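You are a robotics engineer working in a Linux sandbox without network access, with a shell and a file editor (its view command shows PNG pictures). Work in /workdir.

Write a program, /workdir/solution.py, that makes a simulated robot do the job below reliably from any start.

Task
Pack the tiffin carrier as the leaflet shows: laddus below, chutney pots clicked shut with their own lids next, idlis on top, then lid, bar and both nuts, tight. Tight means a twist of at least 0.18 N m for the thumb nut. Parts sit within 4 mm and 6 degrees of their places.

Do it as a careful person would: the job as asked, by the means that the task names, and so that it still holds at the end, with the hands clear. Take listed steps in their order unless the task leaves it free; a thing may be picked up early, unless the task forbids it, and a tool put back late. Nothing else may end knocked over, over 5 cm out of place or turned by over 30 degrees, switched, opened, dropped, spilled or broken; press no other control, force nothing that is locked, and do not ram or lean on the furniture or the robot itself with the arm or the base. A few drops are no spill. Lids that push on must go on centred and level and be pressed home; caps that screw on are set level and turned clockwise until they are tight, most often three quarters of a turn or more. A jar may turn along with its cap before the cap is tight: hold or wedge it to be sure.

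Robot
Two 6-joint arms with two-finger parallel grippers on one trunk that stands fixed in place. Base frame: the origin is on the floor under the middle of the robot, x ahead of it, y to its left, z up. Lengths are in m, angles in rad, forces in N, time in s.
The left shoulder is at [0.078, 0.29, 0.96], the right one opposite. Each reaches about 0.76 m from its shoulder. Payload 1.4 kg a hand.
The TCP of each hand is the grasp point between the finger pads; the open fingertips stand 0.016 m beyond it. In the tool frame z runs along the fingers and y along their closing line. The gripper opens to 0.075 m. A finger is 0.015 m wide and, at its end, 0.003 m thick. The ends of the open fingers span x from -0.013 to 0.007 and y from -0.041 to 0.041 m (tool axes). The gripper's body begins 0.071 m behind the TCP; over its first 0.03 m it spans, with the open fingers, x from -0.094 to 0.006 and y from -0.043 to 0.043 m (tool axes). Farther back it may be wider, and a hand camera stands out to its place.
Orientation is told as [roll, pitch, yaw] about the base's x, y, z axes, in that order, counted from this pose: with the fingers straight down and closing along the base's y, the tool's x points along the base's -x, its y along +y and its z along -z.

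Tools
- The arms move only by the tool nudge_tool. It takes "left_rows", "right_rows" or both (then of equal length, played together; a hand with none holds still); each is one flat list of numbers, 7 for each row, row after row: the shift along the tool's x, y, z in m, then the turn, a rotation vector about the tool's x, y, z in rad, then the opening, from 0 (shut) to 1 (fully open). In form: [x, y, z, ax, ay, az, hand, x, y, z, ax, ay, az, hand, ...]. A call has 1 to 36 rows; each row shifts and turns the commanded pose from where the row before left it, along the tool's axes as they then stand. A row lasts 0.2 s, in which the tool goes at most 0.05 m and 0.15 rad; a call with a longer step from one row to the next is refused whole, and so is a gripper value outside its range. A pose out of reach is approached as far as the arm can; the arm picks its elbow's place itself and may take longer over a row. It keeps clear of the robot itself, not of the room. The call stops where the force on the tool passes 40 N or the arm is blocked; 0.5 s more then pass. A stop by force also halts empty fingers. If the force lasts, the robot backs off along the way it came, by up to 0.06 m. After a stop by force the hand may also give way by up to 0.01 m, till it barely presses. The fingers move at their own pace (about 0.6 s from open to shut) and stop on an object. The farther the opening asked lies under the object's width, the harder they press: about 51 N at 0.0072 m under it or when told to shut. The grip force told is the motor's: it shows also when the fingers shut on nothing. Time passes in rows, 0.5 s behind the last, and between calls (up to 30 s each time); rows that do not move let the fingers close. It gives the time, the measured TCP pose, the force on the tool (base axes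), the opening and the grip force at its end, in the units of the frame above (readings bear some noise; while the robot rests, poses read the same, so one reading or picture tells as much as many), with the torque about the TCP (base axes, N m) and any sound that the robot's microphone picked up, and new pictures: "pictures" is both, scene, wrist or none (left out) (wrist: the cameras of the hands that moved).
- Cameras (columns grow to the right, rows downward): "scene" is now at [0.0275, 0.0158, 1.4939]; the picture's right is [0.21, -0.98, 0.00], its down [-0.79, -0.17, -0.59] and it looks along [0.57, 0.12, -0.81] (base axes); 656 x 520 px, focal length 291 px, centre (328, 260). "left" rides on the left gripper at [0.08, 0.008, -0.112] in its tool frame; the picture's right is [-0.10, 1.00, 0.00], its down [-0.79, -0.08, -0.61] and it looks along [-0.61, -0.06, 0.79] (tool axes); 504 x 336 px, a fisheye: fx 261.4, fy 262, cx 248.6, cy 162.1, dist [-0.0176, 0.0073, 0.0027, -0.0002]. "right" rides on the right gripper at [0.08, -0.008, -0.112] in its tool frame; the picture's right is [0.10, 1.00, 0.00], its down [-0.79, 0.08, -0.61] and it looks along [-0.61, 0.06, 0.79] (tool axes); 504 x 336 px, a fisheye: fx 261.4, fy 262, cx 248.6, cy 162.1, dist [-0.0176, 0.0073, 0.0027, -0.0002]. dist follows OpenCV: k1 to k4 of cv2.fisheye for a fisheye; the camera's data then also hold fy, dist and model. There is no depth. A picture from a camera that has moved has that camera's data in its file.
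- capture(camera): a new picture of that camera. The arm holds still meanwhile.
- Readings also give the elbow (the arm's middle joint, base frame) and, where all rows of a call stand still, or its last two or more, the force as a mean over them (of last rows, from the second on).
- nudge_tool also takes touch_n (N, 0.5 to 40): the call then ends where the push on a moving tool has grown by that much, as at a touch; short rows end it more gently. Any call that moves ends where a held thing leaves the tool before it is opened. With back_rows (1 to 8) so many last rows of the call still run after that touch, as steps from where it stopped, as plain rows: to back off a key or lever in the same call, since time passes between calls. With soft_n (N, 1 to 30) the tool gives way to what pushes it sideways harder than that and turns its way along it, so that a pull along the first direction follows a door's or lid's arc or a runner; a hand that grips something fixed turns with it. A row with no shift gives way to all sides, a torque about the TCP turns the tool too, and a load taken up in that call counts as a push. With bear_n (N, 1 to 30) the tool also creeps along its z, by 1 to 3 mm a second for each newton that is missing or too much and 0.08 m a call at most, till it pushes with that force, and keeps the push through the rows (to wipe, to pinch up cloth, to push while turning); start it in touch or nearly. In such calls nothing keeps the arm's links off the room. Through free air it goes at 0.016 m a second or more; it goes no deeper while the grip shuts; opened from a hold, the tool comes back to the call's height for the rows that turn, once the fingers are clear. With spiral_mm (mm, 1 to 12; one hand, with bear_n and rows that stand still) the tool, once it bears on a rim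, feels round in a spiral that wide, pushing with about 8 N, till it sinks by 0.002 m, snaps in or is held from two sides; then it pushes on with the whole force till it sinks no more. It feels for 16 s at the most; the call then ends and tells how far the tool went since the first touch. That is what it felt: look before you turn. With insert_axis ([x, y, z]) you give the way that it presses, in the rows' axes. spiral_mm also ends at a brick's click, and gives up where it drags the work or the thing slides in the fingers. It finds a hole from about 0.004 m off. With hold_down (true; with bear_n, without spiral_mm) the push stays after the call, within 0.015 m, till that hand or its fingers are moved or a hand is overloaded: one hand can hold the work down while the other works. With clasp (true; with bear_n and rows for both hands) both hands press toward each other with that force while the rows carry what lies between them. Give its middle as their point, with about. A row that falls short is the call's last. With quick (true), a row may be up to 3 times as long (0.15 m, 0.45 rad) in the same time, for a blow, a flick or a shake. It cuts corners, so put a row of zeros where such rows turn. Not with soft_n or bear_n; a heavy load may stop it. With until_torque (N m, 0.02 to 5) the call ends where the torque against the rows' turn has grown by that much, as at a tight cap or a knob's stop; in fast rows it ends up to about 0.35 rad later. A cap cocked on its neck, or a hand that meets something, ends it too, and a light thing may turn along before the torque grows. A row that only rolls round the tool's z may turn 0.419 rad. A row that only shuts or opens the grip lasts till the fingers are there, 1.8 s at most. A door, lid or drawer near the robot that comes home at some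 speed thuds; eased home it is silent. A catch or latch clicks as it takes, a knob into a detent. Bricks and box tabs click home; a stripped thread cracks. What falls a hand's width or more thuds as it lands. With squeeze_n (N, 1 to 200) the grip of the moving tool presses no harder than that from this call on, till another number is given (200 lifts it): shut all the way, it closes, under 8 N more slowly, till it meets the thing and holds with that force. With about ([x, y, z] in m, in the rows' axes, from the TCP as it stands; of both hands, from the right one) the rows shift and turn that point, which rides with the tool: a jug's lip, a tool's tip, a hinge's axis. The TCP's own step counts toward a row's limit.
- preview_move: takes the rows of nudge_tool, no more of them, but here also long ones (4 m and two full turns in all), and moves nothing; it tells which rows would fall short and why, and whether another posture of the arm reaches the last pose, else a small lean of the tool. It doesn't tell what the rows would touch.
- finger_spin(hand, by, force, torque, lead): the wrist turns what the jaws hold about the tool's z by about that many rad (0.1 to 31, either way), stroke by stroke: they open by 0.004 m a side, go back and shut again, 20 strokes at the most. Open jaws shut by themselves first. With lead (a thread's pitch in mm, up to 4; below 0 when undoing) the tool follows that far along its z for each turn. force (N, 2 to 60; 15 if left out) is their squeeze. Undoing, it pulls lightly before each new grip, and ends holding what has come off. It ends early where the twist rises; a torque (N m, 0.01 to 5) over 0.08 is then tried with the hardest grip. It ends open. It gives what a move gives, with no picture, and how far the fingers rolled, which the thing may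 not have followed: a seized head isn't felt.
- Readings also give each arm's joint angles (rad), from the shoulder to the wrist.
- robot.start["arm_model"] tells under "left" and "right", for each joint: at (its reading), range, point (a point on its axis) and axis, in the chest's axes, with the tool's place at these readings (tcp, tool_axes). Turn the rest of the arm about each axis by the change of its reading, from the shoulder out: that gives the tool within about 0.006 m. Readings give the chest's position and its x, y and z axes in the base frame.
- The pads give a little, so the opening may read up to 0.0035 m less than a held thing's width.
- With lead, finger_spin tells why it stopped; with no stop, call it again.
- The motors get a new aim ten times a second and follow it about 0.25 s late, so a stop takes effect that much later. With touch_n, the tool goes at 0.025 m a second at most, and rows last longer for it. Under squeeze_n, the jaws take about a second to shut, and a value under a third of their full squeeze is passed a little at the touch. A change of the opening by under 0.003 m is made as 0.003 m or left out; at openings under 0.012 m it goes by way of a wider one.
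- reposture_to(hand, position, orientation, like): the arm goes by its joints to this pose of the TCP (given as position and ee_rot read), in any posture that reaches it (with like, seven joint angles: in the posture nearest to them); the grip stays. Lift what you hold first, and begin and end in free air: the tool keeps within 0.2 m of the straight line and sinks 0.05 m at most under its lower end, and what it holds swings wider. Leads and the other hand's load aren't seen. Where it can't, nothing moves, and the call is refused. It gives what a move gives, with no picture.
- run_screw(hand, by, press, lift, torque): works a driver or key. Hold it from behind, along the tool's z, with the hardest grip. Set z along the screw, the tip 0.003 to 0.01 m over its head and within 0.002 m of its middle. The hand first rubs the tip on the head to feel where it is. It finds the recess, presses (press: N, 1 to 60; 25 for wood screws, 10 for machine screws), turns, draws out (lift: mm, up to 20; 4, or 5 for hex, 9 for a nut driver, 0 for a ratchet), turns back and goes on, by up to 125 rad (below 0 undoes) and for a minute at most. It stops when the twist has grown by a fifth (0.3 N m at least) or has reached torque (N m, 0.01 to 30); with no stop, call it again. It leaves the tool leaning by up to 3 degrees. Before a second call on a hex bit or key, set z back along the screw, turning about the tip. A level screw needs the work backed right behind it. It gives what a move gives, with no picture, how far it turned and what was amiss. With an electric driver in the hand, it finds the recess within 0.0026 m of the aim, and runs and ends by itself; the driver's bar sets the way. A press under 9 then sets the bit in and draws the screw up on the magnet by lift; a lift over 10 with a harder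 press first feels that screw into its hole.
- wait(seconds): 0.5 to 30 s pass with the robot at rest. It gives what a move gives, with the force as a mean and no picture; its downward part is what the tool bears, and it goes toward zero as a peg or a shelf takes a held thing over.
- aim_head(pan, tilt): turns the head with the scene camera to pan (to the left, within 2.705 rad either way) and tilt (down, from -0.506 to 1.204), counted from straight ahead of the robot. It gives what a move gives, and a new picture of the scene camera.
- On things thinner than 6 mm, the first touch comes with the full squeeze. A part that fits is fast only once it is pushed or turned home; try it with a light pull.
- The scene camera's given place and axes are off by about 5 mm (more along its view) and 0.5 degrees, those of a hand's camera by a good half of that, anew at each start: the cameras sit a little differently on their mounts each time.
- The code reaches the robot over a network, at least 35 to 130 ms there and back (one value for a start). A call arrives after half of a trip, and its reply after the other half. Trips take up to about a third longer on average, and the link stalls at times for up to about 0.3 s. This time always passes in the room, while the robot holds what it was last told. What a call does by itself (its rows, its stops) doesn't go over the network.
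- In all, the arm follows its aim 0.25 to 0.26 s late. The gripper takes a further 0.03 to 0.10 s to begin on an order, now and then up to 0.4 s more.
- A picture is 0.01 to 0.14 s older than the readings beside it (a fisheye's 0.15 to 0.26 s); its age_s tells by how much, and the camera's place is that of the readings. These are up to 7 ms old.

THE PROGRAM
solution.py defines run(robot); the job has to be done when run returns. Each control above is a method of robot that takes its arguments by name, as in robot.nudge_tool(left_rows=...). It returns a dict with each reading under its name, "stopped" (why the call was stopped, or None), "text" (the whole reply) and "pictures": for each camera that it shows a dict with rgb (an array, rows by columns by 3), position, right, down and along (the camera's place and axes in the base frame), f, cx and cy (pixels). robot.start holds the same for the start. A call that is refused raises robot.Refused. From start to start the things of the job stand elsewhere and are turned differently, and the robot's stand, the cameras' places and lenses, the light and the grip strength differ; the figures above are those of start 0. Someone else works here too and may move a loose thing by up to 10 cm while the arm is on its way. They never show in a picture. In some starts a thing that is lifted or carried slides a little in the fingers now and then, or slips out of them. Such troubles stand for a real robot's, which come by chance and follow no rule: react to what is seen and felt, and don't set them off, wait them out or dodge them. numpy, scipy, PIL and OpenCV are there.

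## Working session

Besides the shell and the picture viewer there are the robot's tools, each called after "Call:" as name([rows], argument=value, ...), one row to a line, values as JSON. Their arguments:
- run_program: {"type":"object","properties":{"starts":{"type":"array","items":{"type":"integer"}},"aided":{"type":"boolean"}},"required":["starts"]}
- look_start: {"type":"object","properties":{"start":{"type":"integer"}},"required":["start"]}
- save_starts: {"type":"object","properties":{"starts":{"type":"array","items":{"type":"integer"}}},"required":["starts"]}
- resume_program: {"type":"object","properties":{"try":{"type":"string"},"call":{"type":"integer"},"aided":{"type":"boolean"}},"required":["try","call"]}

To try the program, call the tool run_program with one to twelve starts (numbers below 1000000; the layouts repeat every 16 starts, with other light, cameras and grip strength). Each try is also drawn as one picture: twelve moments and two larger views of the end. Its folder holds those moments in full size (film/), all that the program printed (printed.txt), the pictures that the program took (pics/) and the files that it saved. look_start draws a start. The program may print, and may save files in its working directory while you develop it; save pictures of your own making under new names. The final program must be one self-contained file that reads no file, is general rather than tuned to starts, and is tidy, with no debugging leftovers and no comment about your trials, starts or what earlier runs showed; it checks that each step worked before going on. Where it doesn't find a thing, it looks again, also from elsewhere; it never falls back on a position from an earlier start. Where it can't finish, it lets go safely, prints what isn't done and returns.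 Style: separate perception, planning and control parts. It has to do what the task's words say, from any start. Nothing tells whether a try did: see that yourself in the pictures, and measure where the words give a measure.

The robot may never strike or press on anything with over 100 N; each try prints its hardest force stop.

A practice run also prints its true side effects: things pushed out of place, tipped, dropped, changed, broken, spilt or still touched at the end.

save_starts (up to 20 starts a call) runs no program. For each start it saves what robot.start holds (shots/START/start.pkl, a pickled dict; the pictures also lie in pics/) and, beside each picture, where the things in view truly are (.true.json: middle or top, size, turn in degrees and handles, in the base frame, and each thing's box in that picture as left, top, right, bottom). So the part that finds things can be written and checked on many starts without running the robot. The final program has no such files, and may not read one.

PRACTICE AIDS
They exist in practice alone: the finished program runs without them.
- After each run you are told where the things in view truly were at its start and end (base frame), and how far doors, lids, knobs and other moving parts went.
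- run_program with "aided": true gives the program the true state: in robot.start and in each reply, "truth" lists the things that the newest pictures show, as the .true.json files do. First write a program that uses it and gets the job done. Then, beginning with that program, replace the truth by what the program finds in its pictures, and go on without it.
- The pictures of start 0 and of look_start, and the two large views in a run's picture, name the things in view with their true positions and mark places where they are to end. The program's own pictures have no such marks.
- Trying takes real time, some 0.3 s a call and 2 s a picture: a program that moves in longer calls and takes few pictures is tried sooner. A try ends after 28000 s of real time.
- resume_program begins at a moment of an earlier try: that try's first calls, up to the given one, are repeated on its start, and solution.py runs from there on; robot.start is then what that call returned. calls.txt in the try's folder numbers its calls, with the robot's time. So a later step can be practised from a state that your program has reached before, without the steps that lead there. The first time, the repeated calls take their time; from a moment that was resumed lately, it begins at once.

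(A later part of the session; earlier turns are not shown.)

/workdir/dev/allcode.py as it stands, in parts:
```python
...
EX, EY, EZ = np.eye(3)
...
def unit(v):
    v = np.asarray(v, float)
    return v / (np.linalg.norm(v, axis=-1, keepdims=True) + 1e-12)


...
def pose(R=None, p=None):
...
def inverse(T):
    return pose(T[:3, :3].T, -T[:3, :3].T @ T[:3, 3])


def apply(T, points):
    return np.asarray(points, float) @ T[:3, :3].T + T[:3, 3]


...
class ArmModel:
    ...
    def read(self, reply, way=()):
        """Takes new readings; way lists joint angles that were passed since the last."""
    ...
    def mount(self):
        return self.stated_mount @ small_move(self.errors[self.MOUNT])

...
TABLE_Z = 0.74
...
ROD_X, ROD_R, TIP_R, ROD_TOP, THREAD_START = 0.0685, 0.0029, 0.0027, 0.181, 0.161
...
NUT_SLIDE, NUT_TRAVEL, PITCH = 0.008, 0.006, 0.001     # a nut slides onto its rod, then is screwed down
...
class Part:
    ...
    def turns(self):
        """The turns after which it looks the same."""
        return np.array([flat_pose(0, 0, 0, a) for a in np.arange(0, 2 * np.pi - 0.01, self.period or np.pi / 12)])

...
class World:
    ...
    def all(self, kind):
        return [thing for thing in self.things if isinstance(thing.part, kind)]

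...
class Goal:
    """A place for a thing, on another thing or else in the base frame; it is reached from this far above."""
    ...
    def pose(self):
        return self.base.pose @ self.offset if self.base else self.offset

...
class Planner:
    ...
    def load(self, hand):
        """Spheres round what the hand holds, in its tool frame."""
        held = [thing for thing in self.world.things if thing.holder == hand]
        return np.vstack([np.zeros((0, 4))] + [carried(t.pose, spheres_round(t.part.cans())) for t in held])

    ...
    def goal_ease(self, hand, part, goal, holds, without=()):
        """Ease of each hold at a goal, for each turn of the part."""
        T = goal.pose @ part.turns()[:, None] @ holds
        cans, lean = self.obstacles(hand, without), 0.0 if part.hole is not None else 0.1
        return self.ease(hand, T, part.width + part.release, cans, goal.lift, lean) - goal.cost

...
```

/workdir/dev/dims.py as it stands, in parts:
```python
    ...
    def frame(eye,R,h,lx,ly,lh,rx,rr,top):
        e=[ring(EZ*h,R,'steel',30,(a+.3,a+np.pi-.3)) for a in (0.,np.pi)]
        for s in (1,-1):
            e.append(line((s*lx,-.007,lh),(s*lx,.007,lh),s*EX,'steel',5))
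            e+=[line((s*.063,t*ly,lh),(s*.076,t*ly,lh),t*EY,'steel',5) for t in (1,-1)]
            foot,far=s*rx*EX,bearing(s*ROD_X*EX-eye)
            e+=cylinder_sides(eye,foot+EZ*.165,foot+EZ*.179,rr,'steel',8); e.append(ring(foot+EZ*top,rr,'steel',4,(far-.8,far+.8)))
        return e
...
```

```bash
cd /workdir && cat src/i_steps.py src/h_job.py
```

```text
# =====================================================================================
# Handling: picking things up, fitting them, and making good what goes wrong.
# =====================================================================================

COARSE = Tolerance(0.003, 0.01, 0.05, 0.06)
ROUGH = Tolerance(0.002, 0.005, 0.03, 0.04)
FAIR = Tolerance(0.0009, 0.0012, 0.025, 0.02)
LOOSE = Tolerance(0.001, 0.0012, 0.04, 0.1)
CLOSE = Tolerance(0.0007, 0.0015, 0.025, 0.008)
CENTRED = Tolerance(0.0005, 0.0015, 0.025, 0.1)


class Handler(Surveyor):
    def __init__(self, robot):
        super().__init__(robot)
        self.busy = self.hands["right"]     # the hand that is at work
        self.goal = None                    # of what it carries

    def use(self, name):
        """The hand for the next step; the other one makes way."""
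        if self.busy.name != name:
            self.park(self.busy)
            self.world.loosen(self.world.group(self.frame), on_level(0.002, 0.01))
        self.busy = self.hands[name]
        return self.busy

    def both_hands(self):
        return self.busy, self.hands[other_hand(self.busy.name)]

    def park_both(self):
        for hand in self.both_hands():
            self.park(hand)

    # ---- keeping track ----

    def look(self, hand, tries=1):
        """Takes a picture; what is not where it should be is looked for near there."""
        world, load = self.world, hand.held
        if load and load.part.period:
            world.loosen([load], SLIDE, hand.at)
        picture = hand.look(tries)
        if load and load.share < CLEAR_SHARE and not load.covered:
            world.regain(picture, load, 5 * SLIDE, hand.at, sinking=load.part.hole is None)
        for thing in world.things:
            loose = not (thing.packed or thing.holder or isinstance(thing.part, Tray))
            if loose and thing.sight == "missed" and gap(hand.at, thing.pose)[0] < 0.25:
                world.refind(picture, thing)
        return picture

    def locate(self, hand, thing):
        """Looks round for a thing, first from where it would show best if it had stayed put."""
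        views = self.planner.poses_facing(hand.name, thing.pose[:3, 3], (0.17, 0.27), hand.opening)
        view = self.planner.clearest(hand.name, views[:30], [thing], hand.opening)
        if view is not None:
            hand.go(view)
            self.look(hand, 3)
            if thing.sight == "seen":
                return
        places = [(thing.pose[:3, 3], 4)] + [(other.pose[:3, 3], 3) for other in (self.trays[hand.name], self.frame)]
        for place, count in places:
            for picture in self.tour(hand, place + 0.02 * EZ, (0.22, 0.36), count):
                if thing.sight == "seen" or self.world.refind(picture, thing, 0.2, place):
                    return
        raise Missing(thing)

    def confirm(self, hand, thing, place):
        """Makes sure that a thing still stands at this place."""
        self.look(hand)
        distance, angle = gap(place, thing.pose)
        if thing.sight == "missed":
            raise Missing(thing)
        if distance > 0.008 or thing.part.period and angle > 0.12:
            raise Setback(f"the {thing} has been moved")

    def carrier(self):
        return [thing for thing in self.world.things if thing.packed and not thing.covered]

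    def hover(self, hand, place, seen=False):
        """Goes to a pose over the carrier, which place() works out, and makes sure that the carrier is there."""
        hand.go(place(), 0.02 if hand.held else 0.028)
        self.look(hand, 2)
        wide = [thing for thing in self.carrier() if thing.part.radius > 0.05]
        if not (seen or any(thing.sight == "seen" for thing in wide)):
            self.locate(hand, max(wide, key=lambda thing: thing.pose[2, 3]))
            hand.go(place(), 0.02)
            self.look(hand, 2)
        hand.way_out = hand.at[2, 3]

    # ---- picking up and putting down ----

    def pick(self, hand, thing, hold, lift):
        place = thing.pose
        hand.come_out()
        hand.opening = min(hand.opening, thing.opening)
        hand.go(shifted(place @ hold, EZ * (lift if thing.packed and not thing.part.period else HOVER)))
        hand.set_grip(thing.opening, hand.squeeze)
        self.confirm(hand, thing, place)
        hand.way_out = hand.at[2, 3]
        hand.settle(shifted(thing.pose @ hold, EZ * (hand.at - thing.pose @ hold)[2, 3]), COARSE, tries=2)
        hand.straight(shifted(thing.pose @ hold, EZ * 0.001))
        hand.settle(thing.pose @ hold, FAIR, tries=6)
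        self.confirm(hand, thing, place)
        if thing.packed:
            hand.way_out = hand.at[2, 3] + lift
        hand.shut_on(thing, hold)
        hand.come_out()
        self.look(hand, 2)

    def fetch(self, hand, things, goals):
        """Picks up one of these things, unless the hand has one; gives it and its goal."""
        if not hand.held:
            self.pick(hand, *self.planner.best_hold(hand.name, things, goals)[1:], goals[0].lift)
        self.goal = self.planner.best_goal(hand.name, hand.held, goals)
        return hand.held, self.goal

    def peek(self, hand, T):
        """Looks past a wide load at the carrier from beside a pose, till a view changes little; tells if it showed."""
        shifts = [r * heading(a) + z * EZ for r, z in ((0.05, 0.005), (0.08, 0.01)) for a in np.arange(12) * np.pi / 6]
        views, seen = np.array([shifted(T, by) for by in shifts]), False
        for _ in range(3):
            view, before = self.planner.clearest(hand.name, views, self.carrier(), hand.width), self.frame.pose
            if view is None:
                break
            hand.go(view, 0.02)
            self.world.loosen(self.world.group(self.frame), on_level(0.001, 0.01))
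            self.look(hand, 3)
            seen |= any(thing.sight == "seen" for thing in self.carrier())
            distance, angle = gap(before, self.frame.pose)
            if distance < 0.0025 and angle < 0.012:
                break
            views = views[np.linalg.norm(views[:, :3, 3] - view[:3, 3], axis=1) > 0.045]
        return seen

    def approach(self, hand, goal):
        """Carries a thing to above its goal."""
        def place():
            return hand.bringing(goal.above(goal.lift))

        self.hover(hand, place, hand.held.part.radius > 0.05 and self.peek(hand, place()))
        hand.settle(place(), ROUGH, hand.held.pose[:3, 3], 4)

    def height(self, thing, goal, points=np.zeros((1, 3))):
        """How high the highest of these points of a thing stands over its place at the goal."""
        return (apply(inverse(goal.pose) @ self.world.where(thing), points) - points)[..., 2].max()

    def dip_through(self, hand, goal, height, before, beyond, tolerance, point):
        """Takes exact aim with a held thing from a little farther up, and dips it through a height over its goal."""
        def start():
            return hand.before_dip(hand.bringing(goal.above(height)), before, point)

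        tolerance = tolerance.along(-hand.swing(point) / hand.swing(point)[2])
        hand.straight(start())
        for _ in range(3):
            self.look(hand, 3)
            if tolerance.allows(hand.at, start(), point):
                break
            hand.settle(start(), tolerance, point)
        if hand.held.sight == "missed":
            raise Setback(f"the {hand.held} has shifted in the fingers")
        hand.dip((apply(hand.at, point) - apply(hand.bringing(goal.above(height)), point))[2] + beyond, point)

    def enter(self, hand, goal, mouth, holes):
        """Brings the holes of a held part over the rods' tips, which it meets this high over its goal."""
        thing, part, misses = hand.held, hand.held.part, []
        point, tolerance = apply(thing.pose, holes.mean(0)), CLOSE if part.period else CENTRED
        view = unit((inverse(goal.pose) @ hand.at)[:3, 0] * [1, 1, 0])
        for _ in range(4 if part.period else 10):
            aim = goal.moved(pose(p=next_try(misses, part.catch, view)))
            self.world.loosen([self.frame], on_level(0.0004, 0.004) * isinstance(part, Nut))
            self.dip_through(hand, aim, mouth, part.sight, 0.0085, tolerance, point)
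            self.look(hand)
            if 0.0025 < mouth - self.height(thing, goal, holes) < 0.006:
                hand.dip(0.004, point)
                self.look(hand)
            if mouth - self.height(thing, goal, holes) > 0.0055:
                return
            misses.append(apply(inverse(goal.pose) @ self.world.where(thing), holes.mean(0)))
            hand.dip(-0.008 - part.sight, point)
        self.world.loosen(self.world.group(self.frame), on_level(0.002, 0.03))
        raise Setback(f"the {thing} does not go onto the rods")

    def lower(self, hand, goal, tolerance, overshoot):
        """Takes a held thing straight down to its goal. In a tin, its mirror images would mislead the eye."""
        thing = hand.held
        hand.straight(hand.bringing(goal.above(0.007)), free=False)
        thing.covered = not thing.part.period
        self.look(hand)
        thing.covered = False
        hand.settle(hand.bringing(goal.above(0.006)), tolerance, thing.pose[:3, 3], 8)
        hand.straight(hand.bringing(goal.above(-overshoot)), 0.004, free=False)

    def leave(self, hand, goal, spread, drop=0.004):
        """Lets go of a thing that is no higher than this over its goal, and looks where it has come to rest."""
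        thing = hand.held
        if self.height(thing, goal) > drop:
            raise Setback(f"the {thing} does not go all the way down")
        hand.let_go()
        self.world.put(thing, goal.pose, spread, goal.base)
        self.world.loosen(self.world.group(self.frame), on_level(0.0005, 0.004))
        hand.come_out()
        picture = self.look(hand, 2)
        if thing.sight != "seen":
            self.world.regain(picture, thing, 2.5 * spread)
        if thing.sight != "seen":
            self.locate(hand, thing)

    @staticmethod
    def sits_at(thing, goal):
        off, part = move_of(inverse(goal.pose) @ thing.pose), thing.part
        return (thing.sight == "seen" and np.hypot(*off[:2]) < part.play and abs(off[2]) < 0.75 * part.play
                and np.linalg.norm(off[3:6 if part.period else 5]) < 0.08)

    def approve(self, thing, goal):
        """Counts a thing as packed for good, if it is seen to sit at its goal."""
        if not self.sits_at(thing, goal):
            raise Setback(f"the {thing} does not sit right")
        thing.done = True

    def set_down(self, hand, goal):
        """Sets what the hand holds on the table or a tray."""
        thing = hand.held
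        hand.go(hand.bringing(goal.above(goal.lift)), 0.016)
        self.look(hand, 2)
        hand.way_out = hand.at[2, 3] + 0.02
        self.lower(hand, goal, ROUGH, 0.002)
        hand.let_go()
        self.world.set_down(thing)
        hand.come_out()
        self.locate(hand, thing)

    def put_back(self, hand):
        self.goal = None
        self.set_down(hand, self.planner.best_goal(hand.name, hand.held, [Goal(None, hand.held.home, HOVER)]))

    # ---- setbacks ----

    def recover(self, setback, let_go):
        """Gets the hands into the open, finds again what has gone missing, and puts a load back if told to."""
        hand, goal, missing = self.busy, self.goal, getattr(setback, "thing", None)
        if hand.has_lost_load():
            missing = hand.held
            if goal and goal.base and np.hypot(*(self.world.where(missing) - goal.pose)[:2, 3]) < 0.015:
                self.world.put(missing, goal.pose, np.array([0.003, 0.003, 0.003, 0.03, 0.03, 0.0]), goal.base)
            else:
                self.world.set_down(missing)
        for each in self.both_hands():
            each.come_out()
        if missing and not missing.holder:
            self.locate(hand, missing)
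        elif hand.held and let_go:
            self.put_back(hand)

    def persist(self, step, *arguments, tries=7):
        """Does a step, and tries it again after setbacks; every other time with a fresh hold."""
        setback = None
        for attempt in range(tries):
            try:
                if setback:
                    self.recover(setback, attempt % 2 == 0)
                return step(*arguments)
            except Setback as latest:
                print(latest)
                setback = latest
        raise setback

    def withdraw(self):
        """Puts back what a hand still holds, or else opens it low over where that came from, and parks both hands."""
        def clear():
            self.recover(None, True)
            self.park_both()

        def give_up():
            hand = self.busy
            if hand.held:
                hand.go(hand.bringing(shifted(hand.held.home, 0.003 * EZ)), 0.012)
                hand.let_go()
            for hand in self.hands.values():
                hand.set_grip(MAX_OPENING if hand.way_out is None else hand.width + 0.012)
                hand.rise(0.05)

        for attempt in (clear, clear, clear, give_up):
            try:
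                return attempt()
            except Exception as trouble:
                print(f"the hands are not clear: {trouble}")
# =====================================================================================
# Surveying: looking round for the trays, the frame and the parts.
# =====================================================================================

PARKED = {"left": (0.14, 0.48, 0.99, 0.0, 0.0, 0.9), "right": (0.21, -0.30, 1.0, 0.0, 0.0, 0.0)}
PARTS = {"left": [(Tin(), 3), (Lid(), 1)],
         "right": [(Laddu(), 4), (Idli(), 4), (Cap("red"), 1), (Cap("green"), 1), (Pot("red"), 1), (Pot("green"), 1),
                   (Bar(), 1), (Nut(), 2)]}


class Surveyor:
    def __init__(self, robot):
        self.robot = robot
        self.world = World(robot.start)
        self.planner = Planner(self.world)
        self.hands = {name: Hand(robot, self.world, self.planner, name) for name in HANDS}
        self.trays, self.frame, self.seat_votes = {}, None, {}

    # ---- looking round ----

    def park(self, hand):
        hand.go(hand_pose(PARKED[hand.name]))

    def overview(self, pan=0.1, tilt=0.98):
        reply = self.robot.aim_head(pan=pan, tilt=tilt)
        self.hands["left"].take_readings(reply)
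        picture = self.world.develop("scene", reply["pictures"]["scene"])
        self.world.observe(picture, 3)
        return picture

    def find_layout(self):
        world = self.world
        for hand in self.hands.values():
            self.park(hand)
        for pan, tilt in ((0.1, 0.98), (0.35, 0.9), (-0.2, 0.9), (0.1, 1.15)):
            picture = self.overview(pan, tilt)
            for T in world.find_trays(picture):
                if all(gap(T, tray.pose)[0] > 0.2 for tray in world.all(Tray)):
                    world.track(picture, world.add(Tray(), T, on_level(0.01, 0.04)), 3)
            if len(world.all(Tray)) == 2:
                self.trays = dict(zip(HANDS, sorted(world.all(Tray), key=lambda tray: -tray.pose[1, 3])))
                middle = np.mean([tray.pose[:3, 3] for tray in self.trays.values()], 0)
                for T in world.find(picture, Frame(), middle, 0.24, TABLE_Z):
                    if world.ground(T[:3, 3]) == TABLE_Z:
                        self.frame = world.add(Frame(), T, on_level(0.005, 0.1))
                        self.frame.packed = True
                        world.track(picture, self.frame)
                        self.planner.unknown_top = TABLE_Z + TRAY_FLOOR + HANDLE_Z + HANDLE_R
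                        return
        raise Setback("the trays and the frame were not found")

    def stock(self, side):
        return [thing for thing in self.world.things if any(thing.part is part for part, _ in PARTS[side])]

    def missing(self, side, credit=0):
        counts = [(part, count - sum(t.part is part and t.credit >= credit for t in self.world.things))
                  for part, count in PARTS[side]]
        return [(part, count) for part, count in counts if count > 0]

    def take_stock(self, picture, side):
        world = self.world
        for thing in self.stock(side):
            if thing.credit <= 0 or thing.sight == "missed" and thing.credit < 3:
                world.remove(thing)
        for part, count in self.missing(side):
            for T in world.find(picture, part, self.trays[side].pose[:3, 3], 0.2):
                if count > 0 and world.is_vacant(part, T):
                    world.track(picture, world.add(part, T, first_spread(part)))
                    count -= 1
        for tin in world.all(Tin):
            if tin.sight == "seen":
                self.seat_votes[tin] = self.seat_votes.get(tin, 0.0) + world.seat_evidence(picture, tin)

    def tour(self, hand, point, distances, count, tries=2):
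        """Yields pictures of a point from several sides."""
        for view in self.planner.viewpoints(hand.name, point, distances, count, hand.opening):
            if hand.arm.slack(view) > 0.03:
                try:
                    hand.go(view)
                except Setback:
                    continue
                yield hand.look(tries)

    def calibrate(self, side):
        """Fixes an arm's errors by the edges of its tray, till several views in a row agree."""
        hand, tray = self.hands[side], self.trays[side]
        before = self.world.state()
        for _ in range(3):
            agreed = 0
            for count in (1, 4):
                for _ in self.tour(hand, tray.pose[:3, 3] - 0.08 * EX, (0.29, 0.38), count, 3):
                    agreed += 1 if tray.sight == "seen" and tray.share > 0.65 else -1
            if agreed >= 3:
                return
            self.world.restore(before)
        raise Setback(f"the {side} hand's camera does not show its tray where it should")

    def survey(self, side):
        """Looks at a tray from many sides: this finds its parts and calibrates the arm further."""
        hand, tray = self.hands[side], self.trays[side]
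        self.calibrate(side)
        for offset, count in ((0.01, 4), (0.08, 2), (-0.03, 3), (0.1, 3), (0.03, 4)):
            for picture in self.tour(hand, tray.pose[:3, 3] + offset * EX, (0.22, 0.33), count):
                self.take_stock(picture, side)
            if not self.missing(side, credit=2):
                break
        if self.missing(side, credit=1):
            raise Setback("not found: " + ", ".join(part.name for part, _ in self.missing(side, credit=1)))
        list(self.tour(hand, self.frame.pose[:3, 3] + 0.04 * EZ, (0.26, 0.38), 2, 3))
        self.park(hand)
```

```bash
cd /workdir && ls /tmp/ne | head -80; ls runs | tail -40; cat dev/nutview.py
```

```text
027_18_22.pkl
027_18_23.pkl
027_19_22.pkl
027_19_23.pkl
027_20_22.pkl
027_20_23.pkl
027_21_22.pkl
027_21_23.pkl
027_23_22.pkl
027_23_23.pkl
027_24_22.pkl
027_24_23.pkl
027_32_22.pkl
027_32_23.pkl
028_33_22.pkl
028_33_23.pkl
028_34_22.pkl
028_34_23.pkl
028_35_22.pkl
028_35_23.pkl
028_36_22.pkl
028_36_23.pkl
028_37_22.pkl
028_37_23.pkl
028_38_22.pkl
028_38_23.pkl
028_39_22.pkl
028_39_23.pkl
028_40_22.pkl
028_40_23.pkl
028_41_22.pkl
028_41_23.pkl
028_43_22.pkl
028_43_23.pkl
030_45_22.pkl
030_45_23.pkl
030_48_22.pkl
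030_48_23.pkl
030_56_22.pkl
030_56_23.pkl
030_61_22.pkl
030_61_23.pkl
025_start0
025_start1
026_start0
026_start1
027_start17
027_start18
027_start19
027_start20
027_start21
027_start23
027_start24
027_start32
028_start33
028_start34
028_start35
028_start36
028_start37
028_start38
028_start39
028_start40
028_start41
028_start42
028_start43
028_start44
029_start45
029_start46
029_start47
029_start48
029_start49
029_start50
029_start51
029_start52
029_start53
029_start54
029_start55
029_start56
030_start45
030_start48
030_start56
030_start61
exec(open('/workdir/dev/oz.py').read().split("if __name__")[0])
ims=[]
for spec in sys.argv[1:]:
    name,*ns=spec.split(':'); ns=list(map(int,ns))
    run, w, seq = pickle.load(open('/tmp/ep_%s.pkl'%name, 'rb')); frame = w.all(Frame)[0]; nut = [t for t in w.all(Nut) if t.holder][0]
    frame.part = StackedFrame(); w.loosen([frame], np.array([.0006, .0006, .0004, 0, 0, .006]))
    for n, shot, arms, dip in seq:
        if n>max(ns): break
        for h, a in w.arms.items(): a.q, a.side, a.opening = arms[h]
        p = w.develop('right', shot); w.observe(p, 2)
        if n in ns:
            P=apply(w.where(nut),[0,0,-.008]); p.rgb=255*(np.clip(p.rgb,0,255)/255)**1.1
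            im=zoom_at(w,p,P,.030,490); cv2.putText(im,'%s %d'%(name,n),(5,18),0,.55,(0,255,255),2); ims.append(im)
tile(ims,3)
```

```bash
cd /workdir && export OMP_NUM_THREADS=1 OPENBLAS_NUM_THREADS=1 && cat dev/lib.py && cat > dev/nutturn.py <<'E'
exec(open('/workdir/dev/lib.py').read())
for f in sorted(glob.glob('/tmp/ne/*.pkl')):
    w,seq=pickle.load(open(f,'rb')); frame=w.all(Frame)[0]; nut=[t for t in w.things if t.holder][0]
    for h,x in w.arms.items(): x.q,x.side,x.opening=seq[-1][2][h]
    P=Planner(w); P.unknown_top=TABLE_Z
    side=1 if f.endswith('22.pkl') else -1
    goal=Goal(frame,pose(p=[side*ROD_X,0,ROD_TOP-NUT_SLIDE]),NUT_SLIDE+.017)
    hold=inverse(nut.pose); e=P.goal_ease('right',nut.part,goal,hold[None])[:,0]
    outward=unit(goal.offset[:2,3])@-(nut.part.turns()@hold)[:,:2,0].T
    T=goal.pose@nut.part.turns()@hold; cam=(T@w.arms['right'].mount())[:,:3,3]; tip=apply(frame.pose,[side*ROD_X,0,ROD_TOP])
    cam=cam+EZ*0.023
    land=tip+(tip-cam)*(ROD_TOP/(cam-tip)[:,2:])
    b=np.degrees(np.arctan2(*(tip-cam)[:,1::-1].T))
    tot=e+.008*np.minimum(outward,.5); o=np.argsort(b); best=tot.argmax()
    print(f[8:-4],'n%2d'%sum(s[3] for s in seq),'tip %.3f %.3f'%tuple(tip[:2]),'|',' '.join('%s%d:%.1f/%.1f/%.2f'%('*'*(i==best),b[i],e[i]*1e3,tot[i]*1e3,land[i,0]) for i in o if tot[i]>tot[best]-.004))
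E
python3 dev/nutturn.py
```

```text
import glob, pickle, sys, time
sys.path.insert(0,'/workdir/dev')
from allcode import *
import allcode
def stream(f):
    with open(f,'rb') as h:
        while True:
            try: yield pickle.load(h)
            except EOFError: return
def rundir(run): return sorted(glob.glob('/workdir/runs/%s*'%run))[0]
def snaps(run,want=None):
    C={n:r for n,_,_,r in stream(rundir(run)+'/calls.pkl') if r.get('pictures') and (want is None or n in want)}
    return {n:(cam,C[n]['pictures'][cam],w) for n,cam,_,w in stream(rundir(run)+'/snaps.pkl') if n in C}
def ck(run,n=''): return pickle.load(open(sorted(glob.glob(rundir(run)+'/ck_%s*.pkl'%n))[-1],'rb'))[3]
np.set_printoptions(precision=2,suppress=True,linewidth=220)
def overlay(w,pic,sc=2,things=None,rot=True):
    im=cv2.resize((255*(np.clip(pic.rgb[...,::-1],0,255)/255.)**.75).astype(np.uint8),None,fx=sc,fy=sc,interpolation=cv2.INTER_CUBIC)
    e=cv2.resize(pic.free,None,fx=sc,fy=sc,interpolation=cv2.INTER_NEAREST); im[cv2.morphologyEx(e,cv2.MORPH_GRADIENT,np.ones((2,2),np.uint8))>0]=(255,200,0)
    for t in things or w.things:
        if t.lost or t.covered: continue
        T=w.where(t); sh=w.shown(pic,t.part,T,[t])
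        if not sh.any(): continue
        T=inverse(w.camera(pic))@T; X,D,O,rows=(a[sh] for a in joined(t.part.outline(inverse(T)[:3,3])))
        at,ta,n=pic.project_edges(apply(T,X),D@T[:3,:3].T,O@T[:3,:3].T); off=pic.seek_edges(at,ta,n,rows,2.0)
        for a,o,f in zip(at,off,pic.is_free(at)):
            if f: cv2.circle(im,tuple(np.round(((a+.5)*sc-.5)*16).astype(int)),int(8+2*sc),(0,255,0) if abs(o)<.8 else (0,0,255),-1,cv2.LINE_AA,shift=4)
    return cv2.rotate(im,cv2.ROTATE_180) if rot and pic.camera!='scene' else im
def tile(a,cols,out='/workdir/dev/v.png'):
    h=max(i.shape[0] for i in a); w=max(i.shape[1] for i in a); a=[np.pad(i,((0,h-i.shape[0]),(0,w-i.shape[1]),(0,0))) for i in a]
    while len(a)%cols: a.append(a[0]*0)
    cv2.imwrite(out,np.vstack([np.hstack(a[i:i+cols]) for i in range(0,len(a),cols)]))Traceback (most recent call last):
  File "/workdir/dev/nutturn.py", line 15, in <module>
    print(f[8:-4],'n%2d'%sum(s[3] for s in seq),'tip %.3f %.3f'%tuple(tip[:2]),'|',' '.join('%s%d:%.1f/%.1f/%.2f'%('*'*(i==best),b[i],e[i]*1e3,tot[i]*1e3,land[i,0]) for i in o if tot[i]>tot[best]-.004))
                                                                                   ~~~~~~~~^^^^^^^^^^^^^^^^^^^^^^^^^^^^^^^^^^^^^^^^^^^^^^^^^^^^^^^^^^^^^^^^^^^^^^^^^^^^^^^^^^^^^^^^^^^^^^^^^^^^^^^^^^^^^^
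  File "/workdir/dev/nutturn.py", line 15, in <genexpr>
    print(f[8:-4],'n%2d'%sum(s[3] for s in seq),'tip %.3f %.3f'%tuple(tip[:2]),'|',' '.join('%s%d:%.1f/%.1f/%.2f'%('*'*(i==best),b[i],e[i]*1e3,tot[i]*1e3,land[i,0]) for i in o if tot[i]>tot[best]-.004))
                                                                                                                   ~~~^^~~~~~~~~
TypeError: can't multiply sequence by non-int of type 'numpy.bool'
```

```bash
cd /workdir && export OMP_NUM_THREADS=1 OPENBLAS_NUM_THREADS=1 && sed -i "s/'\*'\*(i==best)/'*'*int(i==best)/" dev/nutturn.py && python3 dev/nutturn.py
```

```text
027_18_22 n 1 tip 0.410 -0.076 | -45:1.8/5.8/0.56 -30:2.7/6.7/0.60 -15:3.2/7.2/0.62 0:3.8/7.8/0.63 *14:4.4/7.9/0.62 29:5.1/6.8/0.60 44:5.6/5.6/0.57 59:6.1/4.2/0.52
027_18_23 n 1 tip 0.323 0.029 | 58:5.6/7.4/0.44 73:6.0/9.5/0.39 88:6.3/10.3/0.33 103:6.5/10.5/0.27 *118:6.5/10.5/0.21 133:6.4/10.4/0.16
027_19_22 n 3 tip 0.318 -0.004 | 57:6.4/8.3/0.43 72:6.7/10.4/0.38 87:6.9/10.9/0.33 *102:7.0/11.0/0.27 117:7.0/11.0/0.22 132:6.8/10.8/0.18
027_19_23 n 1 tip 0.407 -0.110 | -61:1.5/5.5/0.50 -46:3.8/7.8/0.55 -31:4.2/8.2/0.58 -16:4.6/8.6/0.60 -1:5.1/9.1/0.61 *13:5.6/9.3/0.61 28:6.0/8.0/0.59 43:6.4/6.4/0.56
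027_20_22 n 1 tip 0.329 0.009 | 57:6.3/8.2/0.44 72:6.7/10.4/0.39 87:6.9/10.9/0.34 *102:7.0/11.0/0.29 117:7.0/11.0/0.24 132:6.8/10.8/0.19 147:5.1/9.1/0.16
027_20_23 n 1 tip 0.418 -0.095 | -60:2.0/6.0/0.52 -45:3.8/7.8/0.56 -30:4.2/8.2/0.59 -15:4.6/8.6/0.61 0:5.1/9.1/0.62 *14:5.5/9.2/0.62 29:6.0/7.8/0.60 44:6.4/6.3/0.56
027_21_22 n 1 tip 0.319 -0.003 | 55:5.5/7.3/0.45 70:5.9/9.5/0.40 85:6.1/10.1/0.34 *100:6.4/10.4/0.27 115:6.4/10.4/0.21 130:6.3/10.3/0.16
027_21_23 n 1 tip 0.402 -0.112 | -49:2.5/6.5/0.56 -34:2.8/6.8/0.60 -19:3.3/7.3/0.63 -4:3.7/7.7/0.64 *10:4.5/8.0/0.64 25:5.1/6.9/0.62 40:5.6/5.6/0.59 55:6.1/4.3/0.54
027_23_22 n 1 tip 0.316 0.073 | 66:6.2/8.1/0.40 81:6.5/10.2/0.35 96:6.8/10.8/0.29 *111:6.9/10.9/0.24 126:6.9/10.9/0.20 141:5.2/9.2/0.16
027_23_23 n 1 tip 0.418 -0.020 | -38:2.1/6.1/0.57 -23:3.9/7.9/0.59 -8:4.3/8.3/0.61 6:4.8/8.8/0.61 *21:5.3/8.9/0.60 36:5.7/7.6/0.57 51:6.2/6.2/0.54
027_24_22 n 1 tip 0.318 0.028 | 62:6.4/8.3/0.41 77:6.7/10.4/0.36 92:6.9/10.9/0.31 *107:7.0/11.0/0.26 122:7.0/11.0/0.21 137:6.8/10.8/0.17
027_24_23 n 1 tip 0.411 -0.074 | -57:1.8/5.8/0.53 -42:4.0/8.0/0.57 -27:4.2/8.2/0.60 -12:3.9/7.9/0.62 2:4.2/8.2/0.63 *17:4.6/8.3/0.62 32:5.0/6.9/0.59 47:5.3/5.3/0.56 62:6.3/4.4/0.51
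027_32_22 n 1 tip 0.361 0.156 | 52:4.5/4.5/0.53 67:5.2/6.8/0.47 *82:5.0/8.3/0.40
027_32_23 n 2 tip 0.465 0.068 | 8:1.0/5.0/0.81 *23:2.6/5.7/0.79 38:3.6/5.2/0.74 53:4.4/4.4/0.67 68:4.9/3.4/0.59 83:5.1/2.0/0.50
028_33_22 n 2 tip 0.212 0.106 | 77:6.3/8.2/0.26 92:6.6/10.3/0.20 107:6.9/10.9/0.15 *122:7.0/11.0/0.10 137:6.9/10.9/0.06
028_33_23 n 1 tip 0.332 0.037 | -25:2.5/6.5/0.51 -10:4.2/8.2/0.53 4:4.7/8.7/0.53 19:5.1/9.1/0.52 *34:5.6/9.3/0.50 49:6.1/8.0/0.46 64:6.4/6.5/0.42
028_34_22 n 1 tip 0.403 -0.063 | -45:2.5/6.5/0.57 -30:2.9/6.9/0.61 -15:3.4/7.4/0.63 0:3.8/7.8/0.64 *14:4.6/8.1/0.63 29:5.2/7.0/0.61 44:5.7/5.7/0.57 59:6.2/4.3/0.52
028_34_23 n 1 tip 0.311 0.036 | 60:5.6/7.4/0.43 75:5.9/9.5/0.37 90:6.0/10.0/0.31 *105:6.5/10.5/0.25 120:6.5/10.5/0.19 135:6.3/10.3/0.14
028_35_22 n 1 tip 0.314 -0.004 | 57:6.3/8.2/0.42 72:6.6/10.3/0.37 87:6.9/10.9/0.32 *102:7.0/11.0/0.27 117:7.0/11.0/0.22 132:6.8/10.8/0.18
028_35_23 n 1 tip 0.398 -0.113 | -61:1.6/5.6/0.49 -46:3.7/7.7/0.54 -31:4.1/8.1/0.57 -16:4.5/8.5/0.59 -1:5.0/9.0/0.60 *13:5.5/9.2/0.59 28:6.0/7.9/0.57 43:6.4/6.4/0.54
028_36_22 n 1 tip 0.407 -0.081 | -62:1.8/5.8/0.50 -47:3.8/7.8/0.54 -32:4.1/8.1/0.58 -17:4.5/8.5/0.60 -2:5.0/9.0/0.61 *12:5.5/9.2/0.60 27:5.9/7.8/0.58 42:6.4/6.3/0.55
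028_36_23 n10 tip 0.320 0.024 | 57:6.3/8.2/0.43 72:6.6/10.3/0.38 87:6.9/10.9/0.33 *102:7.0/11.0/0.28 117:7.0/11.0/0.23 132:6.9/10.9/0.18 147:4.8/8.8/0.15
028_37_22 n 1 tip 0.324 -0.005 | 55:5.6/7.4/0.47 70:6.0/9.5/0.41 85:6.2/10.2/0.34 *100:6.5/10.5/0.28 115:6.5/10.5/0.21 130:6.3/10.3/0.16
028_37_23 n 1 tip 0.409 -0.114 | -49:2.5/6.5/0.57 -34:2.8/6.8/0.62 -19:3.3/7.3/0.65 -4:3.8/7.8/0.66 *10:4.5/8.0/0.66 25:5.1/6.9/0.64 40:5.7/5.7/0.60 55:6.1/4.3/0.55
028_38_22 n 2 tip 0.426 -0.119 | -53:-0.2/3.8/0.64 -38:0.2/4.2/0.71 -23:0.5/4.5/0.76 -8:0.9/4.9/0.78 *6:2.4/5.4/0.78 21:3.5/5.0/0.76 36:4.3/4.2/0.71 51:4.9/3.3/0.65 66:5.3/2.2/0.57
028_38_23 n 1 tip 0.348 -0.007 | 52:4.9/6.6/0.54 67:4.7/8.0/0.47 82:2.6/6.6/0.39 97:3.7/7.7/0.31 *112:6.1/10.1/0.23 127:2.8/6.8/0.16
028_39_22 n 1 tip 0.309 0.077 | 71:6.3/8.3/0.37 86:6.6/10.3/0.32 101:6.8/10.8/0.27 *116:6.9/10.9/0.22 131:6.8/10.8/0.18 146:3.4/7.4/0.14
028_39_23 n 1 tip 0.420 -0.003 | -33:3.7/7.7/0.59 -18:4.0/8.0/0.61 -3:3.9/7.9/0.62 11:4.1/8.1/0.62 *26:4.5/8.2/0.60 41:4.9/6.8/0.57 56:5.2/5.2/0.53
028_40_22 n 1 tip 0.285 0.012 | 67:6.5/8.4/0.36 82:6.8/10.4/0.31 97:7.0/11.0/0.26 *112:7.0/11.0/0.21 127:7.0/11.0/0.16 142:6.8/10.8/0.13 157:3.9/7.9/0.10
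028_40_23 n 2 tip 0.393 -0.075 | -49:3.6/7.6/0.52 -34:4.0/8.0/0.56 -19:4.4/8.4/0.58 -4:4.8/8.8/0.59 10:5.3/9.3/0.59 *25:5.8/9.5/0.57 40:6.3/8.1/0.54 55:6.6/6.6/0.51
028_41_22 n 1 tip 0.383 0.024 | -17:4.3/8.3/0.58 -2:4.7/8.7/0.59 12:5.2/9.2/0.58 *27:5.7/9.4/0.56 42:6.1/8.0/0.53 57:6.5/6.5/0.49
028_41_23 n 1 tip 0.271 0.101 | 72:6.5/8.4/0.33 87:6.7/10.4/0.28 102:7.0/11.0/0.23 *117:7.1/11.1/0.18 132:7.0/11.0/0.13
028_43_22 n 1 tip 0.371 0.047 | -10:4.2/8.2/0.57 4:4.6/8.6/0.57 19:5.1/9.1/0.56 *34:5.6/9.3/0.54 49:6.0/8.0/0.50 64:6.4/6.4/0.46
028_43_23 n 1 tip 0.253 0.114 | 79:6.4/8.3/0.29 94:6.7/10.3/0.24 109:6.9/10.9/0.19 *124:7.0/11.0/0.14 139:6.9/10.9/0.10
030_45_22 n 1 tip 0.379 0.082 | 0:2.7/6.7/0.58 14:5.0/9.0/0.57 *29:5.5/9.2/0.55 44:6.0/7.9/0.52 59:6.4/6.4/0.48
030_45_23 n10 tip 0.264 0.155 | 74:6.3/8.2/0.32 89:6.6/10.3/0.27 *104:6.8/10.8/0.22 119:3.9/7.9/0.17
030_48_22 n 3 tip 0.354 0.143 | 59:4.9/6.6/0.50 *74:5.3/8.6/0.43 89:4.5/8.5/0.35
030_48_23 n 2 tip 0.447 0.042 | 1:2.3/6.3/0.73 *16:3.5/6.8/0.72 31:4.2/5.9/0.69 46:4.9/4.9/0.64 61:5.5/3.7/0.58
030_56_22 n 1 tip 0.306 0.019 | 66:6.5/8.4/0.38 81:6.8/10.5/0.33 96:7.0/11.0/0.28 *111:7.1/11.1/0.23 126:7.0/11.0/0.19 141:6.8/10.8/0.15
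030_56_23 n 1 tip 0.407 -0.073 | -52:3.8/7.8/0.53 -37:4.1/8.1/0.57 -22:4.5/8.5/0.59 -7:5.0/9.0/0.60 7:5.4/9.4/0.60 *22:5.9/9.6/0.59 37:6.3/8.3/0.56 52:6.7/6.7/0.53
030_61_22 n 1 tip 0.378 0.080 | 1:2.9/6.9/0.57 16:5.0/9.0/0.57 *31:5.4/9.1/0.55 46:5.9/7.8/0.51 61:6.3/6.3/0.47
030_61_23 n 6 tip 0.263 0.152 | 76:6.3/8.2/0.31 91:6.6/10.3/0.26 *106:6.9/10.9/0.21 121:4.7/8.7/0.16
```

```bash
cd /workdir && export OMP_NUM_THREADS=1 OPENBLAS_NUM_THREADS=1 && time python3 dev/nutvar.py ABD
```

```text
027_18_22 n 1 -0.7 -0.6 0.95 | -0.1 -0.5 0.95 | -0.1 -0.5 0.95
027_18_23 n 1  0.3  0.3 0.00 | -0.0  0.3 0.00 | -0.2  0.3 -0.20
027_19_22 n 3  1.4  0.1 0.68 | -1.4  0.1 -0.25 | -1.2  0.1 0.50
027_19_23 n 1  0.4  0.4 0.85 |  0.4  0.4 0.85 |  0.4  0.4 0.85
027_20_22 n 1  1.4  0.3 0.70 |  0.6  0.2 0.53 | -0.7  0.1 0.55
027_20_23 n 1  0.2 -0.1 0.85 |  0.2 -0.1 0.85 |  0.2 -0.1 0.85
027_21_22 n 1  0.3 -0.9 0.85 | -0.2 -0.9 1.00 | -0.1 -1.0 0.60
027_21_23 n 1  0.6  0.2 0.90 |  0.9  0.2 0.93 |  0.9  0.2 0.93
027_23_22 n 1  0.5  0.4 0.95 | -0.0  0.5 0.95 |  0.1  0.5 0.65
027_23_23 n 1  0.3 -0.0 0.93 |  0.3 -0.0 0.93 |  0.3 -0.0 0.93
027_24_22 n 1  1.0 -0.8 0.88 | -0.7 -1.0 0.57 | -0.7 -1.0 0.57
027_24_23 n 1  0.4  1.2 0.85 |  0.4  1.2 0.90 |  0.4  1.2 0.90
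027_32_22 n 1 -0.9  0.0 0.93 | -1.0  0.0 0.93 | -1.0  0.0 0.88
027_32_23 n 2 -0.1  0.1 0.82 | -0.2  0.1 0.77 | -1.0  0.0 -1.00
028_33_22 n 2  0.2 -0.2 0.75 | -0.5 -0.1 -1.00 | -0.5 -0.1 -1.00
028_33_23 n 1  0.6  0.2 0.90 |  0.8  0.3 0.90 |  0.8  0.3 0.90
028_34_22 n 1 -0.2 -0.5 0.95 | -0.1 -0.5 0.95 | -0.1 -0.5 0.95
028_34_23 n 1  1.2  0.2 0.65 |  0.9  0.4 -1.00 | -0.5  0.1 0.50
028_35_22 n 1  1.2  1.0 0.70 | -0.3  0.8 0.72 | -0.6  0.8 0.53
028_35_23 n 1  0.5 -0.9 0.95 |  0.6 -0.9 0.95 |  0.6 -0.9 0.95
028_36_22 n 1 -0.2  0.1 0.90 | -0.1  0.1 0.90 | -0.1  0.1 0.90
028_36_23 n10  3.0 -0.3 0.68 |  2.2 -0.3 0.62 |  2.2 -0.3 0.50
028_37_22 n 1  0.6 -0.6 0.82 | -1.3 -0.7 0.90 | -1.3 -0.8 0.70
028_37_23 n 1  0.9  1.2 0.85 |  1.2  1.3 0.85 |  1.2  1.3 0.85
028_38_22 n 2 -0.7 -0.1 0.96 | -0.3 -0.0 0.95 | -0.2 -0.1 0.79
028_38_23 n 1  0.3 -0.6 0.90 | -1.2 -0.7 0.95 | -1.3 -0.7 0.60
028_39_22 n 1 -0.1  0.5 0.92 | -0.7  0.4 0.60 | -0.7  0.4 0.60
028_39_23 n 1 -0.8  0.5 -0.05 | -0.8  0.5 -0.05 | -0.8  0.5 -0.05
028_40_22 n 1  0.7 -0.3 0.78 | -1.4 -0.4 0.60 | -0.9 -0.4 0.60
028_40_23 n 2  0.5  0.1 -0.21 |  0.5  0.1 -0.21 |  0.5  0.1 -0.21
028_41_22 n 1  0.3 -0.4 0.94 |  0.4 -0.4 0.91 |  0.4 -0.4 0.91
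028_41_23 n 1 -0.1 -0.4 0.93 | -0.6 -0.4 0.55 | -0.6 -0.4 0.55
028_43_22 n 1  0.3  0.0 0.88 |  0.9  0.1 0.75 |  0.7  0.1 0.71
028_43_23 n 1 -0.3  0.3 0.72 | -0.6 -0.1 -1.00 | -0.6 -0.1 -1.00
030_45_22 n 1  0.0  0.2 0.89 |  0.1  0.1 0.85 |  0.2  0.1 0.76
030_45_23 n10  3.6 -0.4 0.75 | -0.8 -0.7 0.59 |  2.1 -0.4 0.50
030_48_22 n 3 -0.8 -0.9 0.96 | -1.0 -0.7 0.96 | -1.0 -0.7 0.96
030_48_23 n 2 -0.8  0.1 0.86 | -0.6  0.1 0.89 | -0.6  0.1 0.89
030_56_22 n 1  3.0  1.5 0.65 | -0.9  0.6 0.68 | -0.7  0.6 0.60
030_56_23 n 1  0.2  0.2 0.90 |  0.3  0.2 0.90 |  0.3  0.2 0.90
030_61_22 n 1  0.1 -0.3 0.91 |  0.2 -0.2 0.91 |  0.3 -0.2 0.84
030_61_23 n 6  2.4  0.4 0.65 | -0.8  0.1 0.80 | -1.0  0.1 0.60
mean [[0.49, 0.04], [-0.11, -0.01], [-0.12, -0.02]]
rms [[1.12, 0.56], [0.78, 0.51], [0.83, 0.5]]
real	1m19.610s
user	2m35.051s
sys	0m1.607s
```

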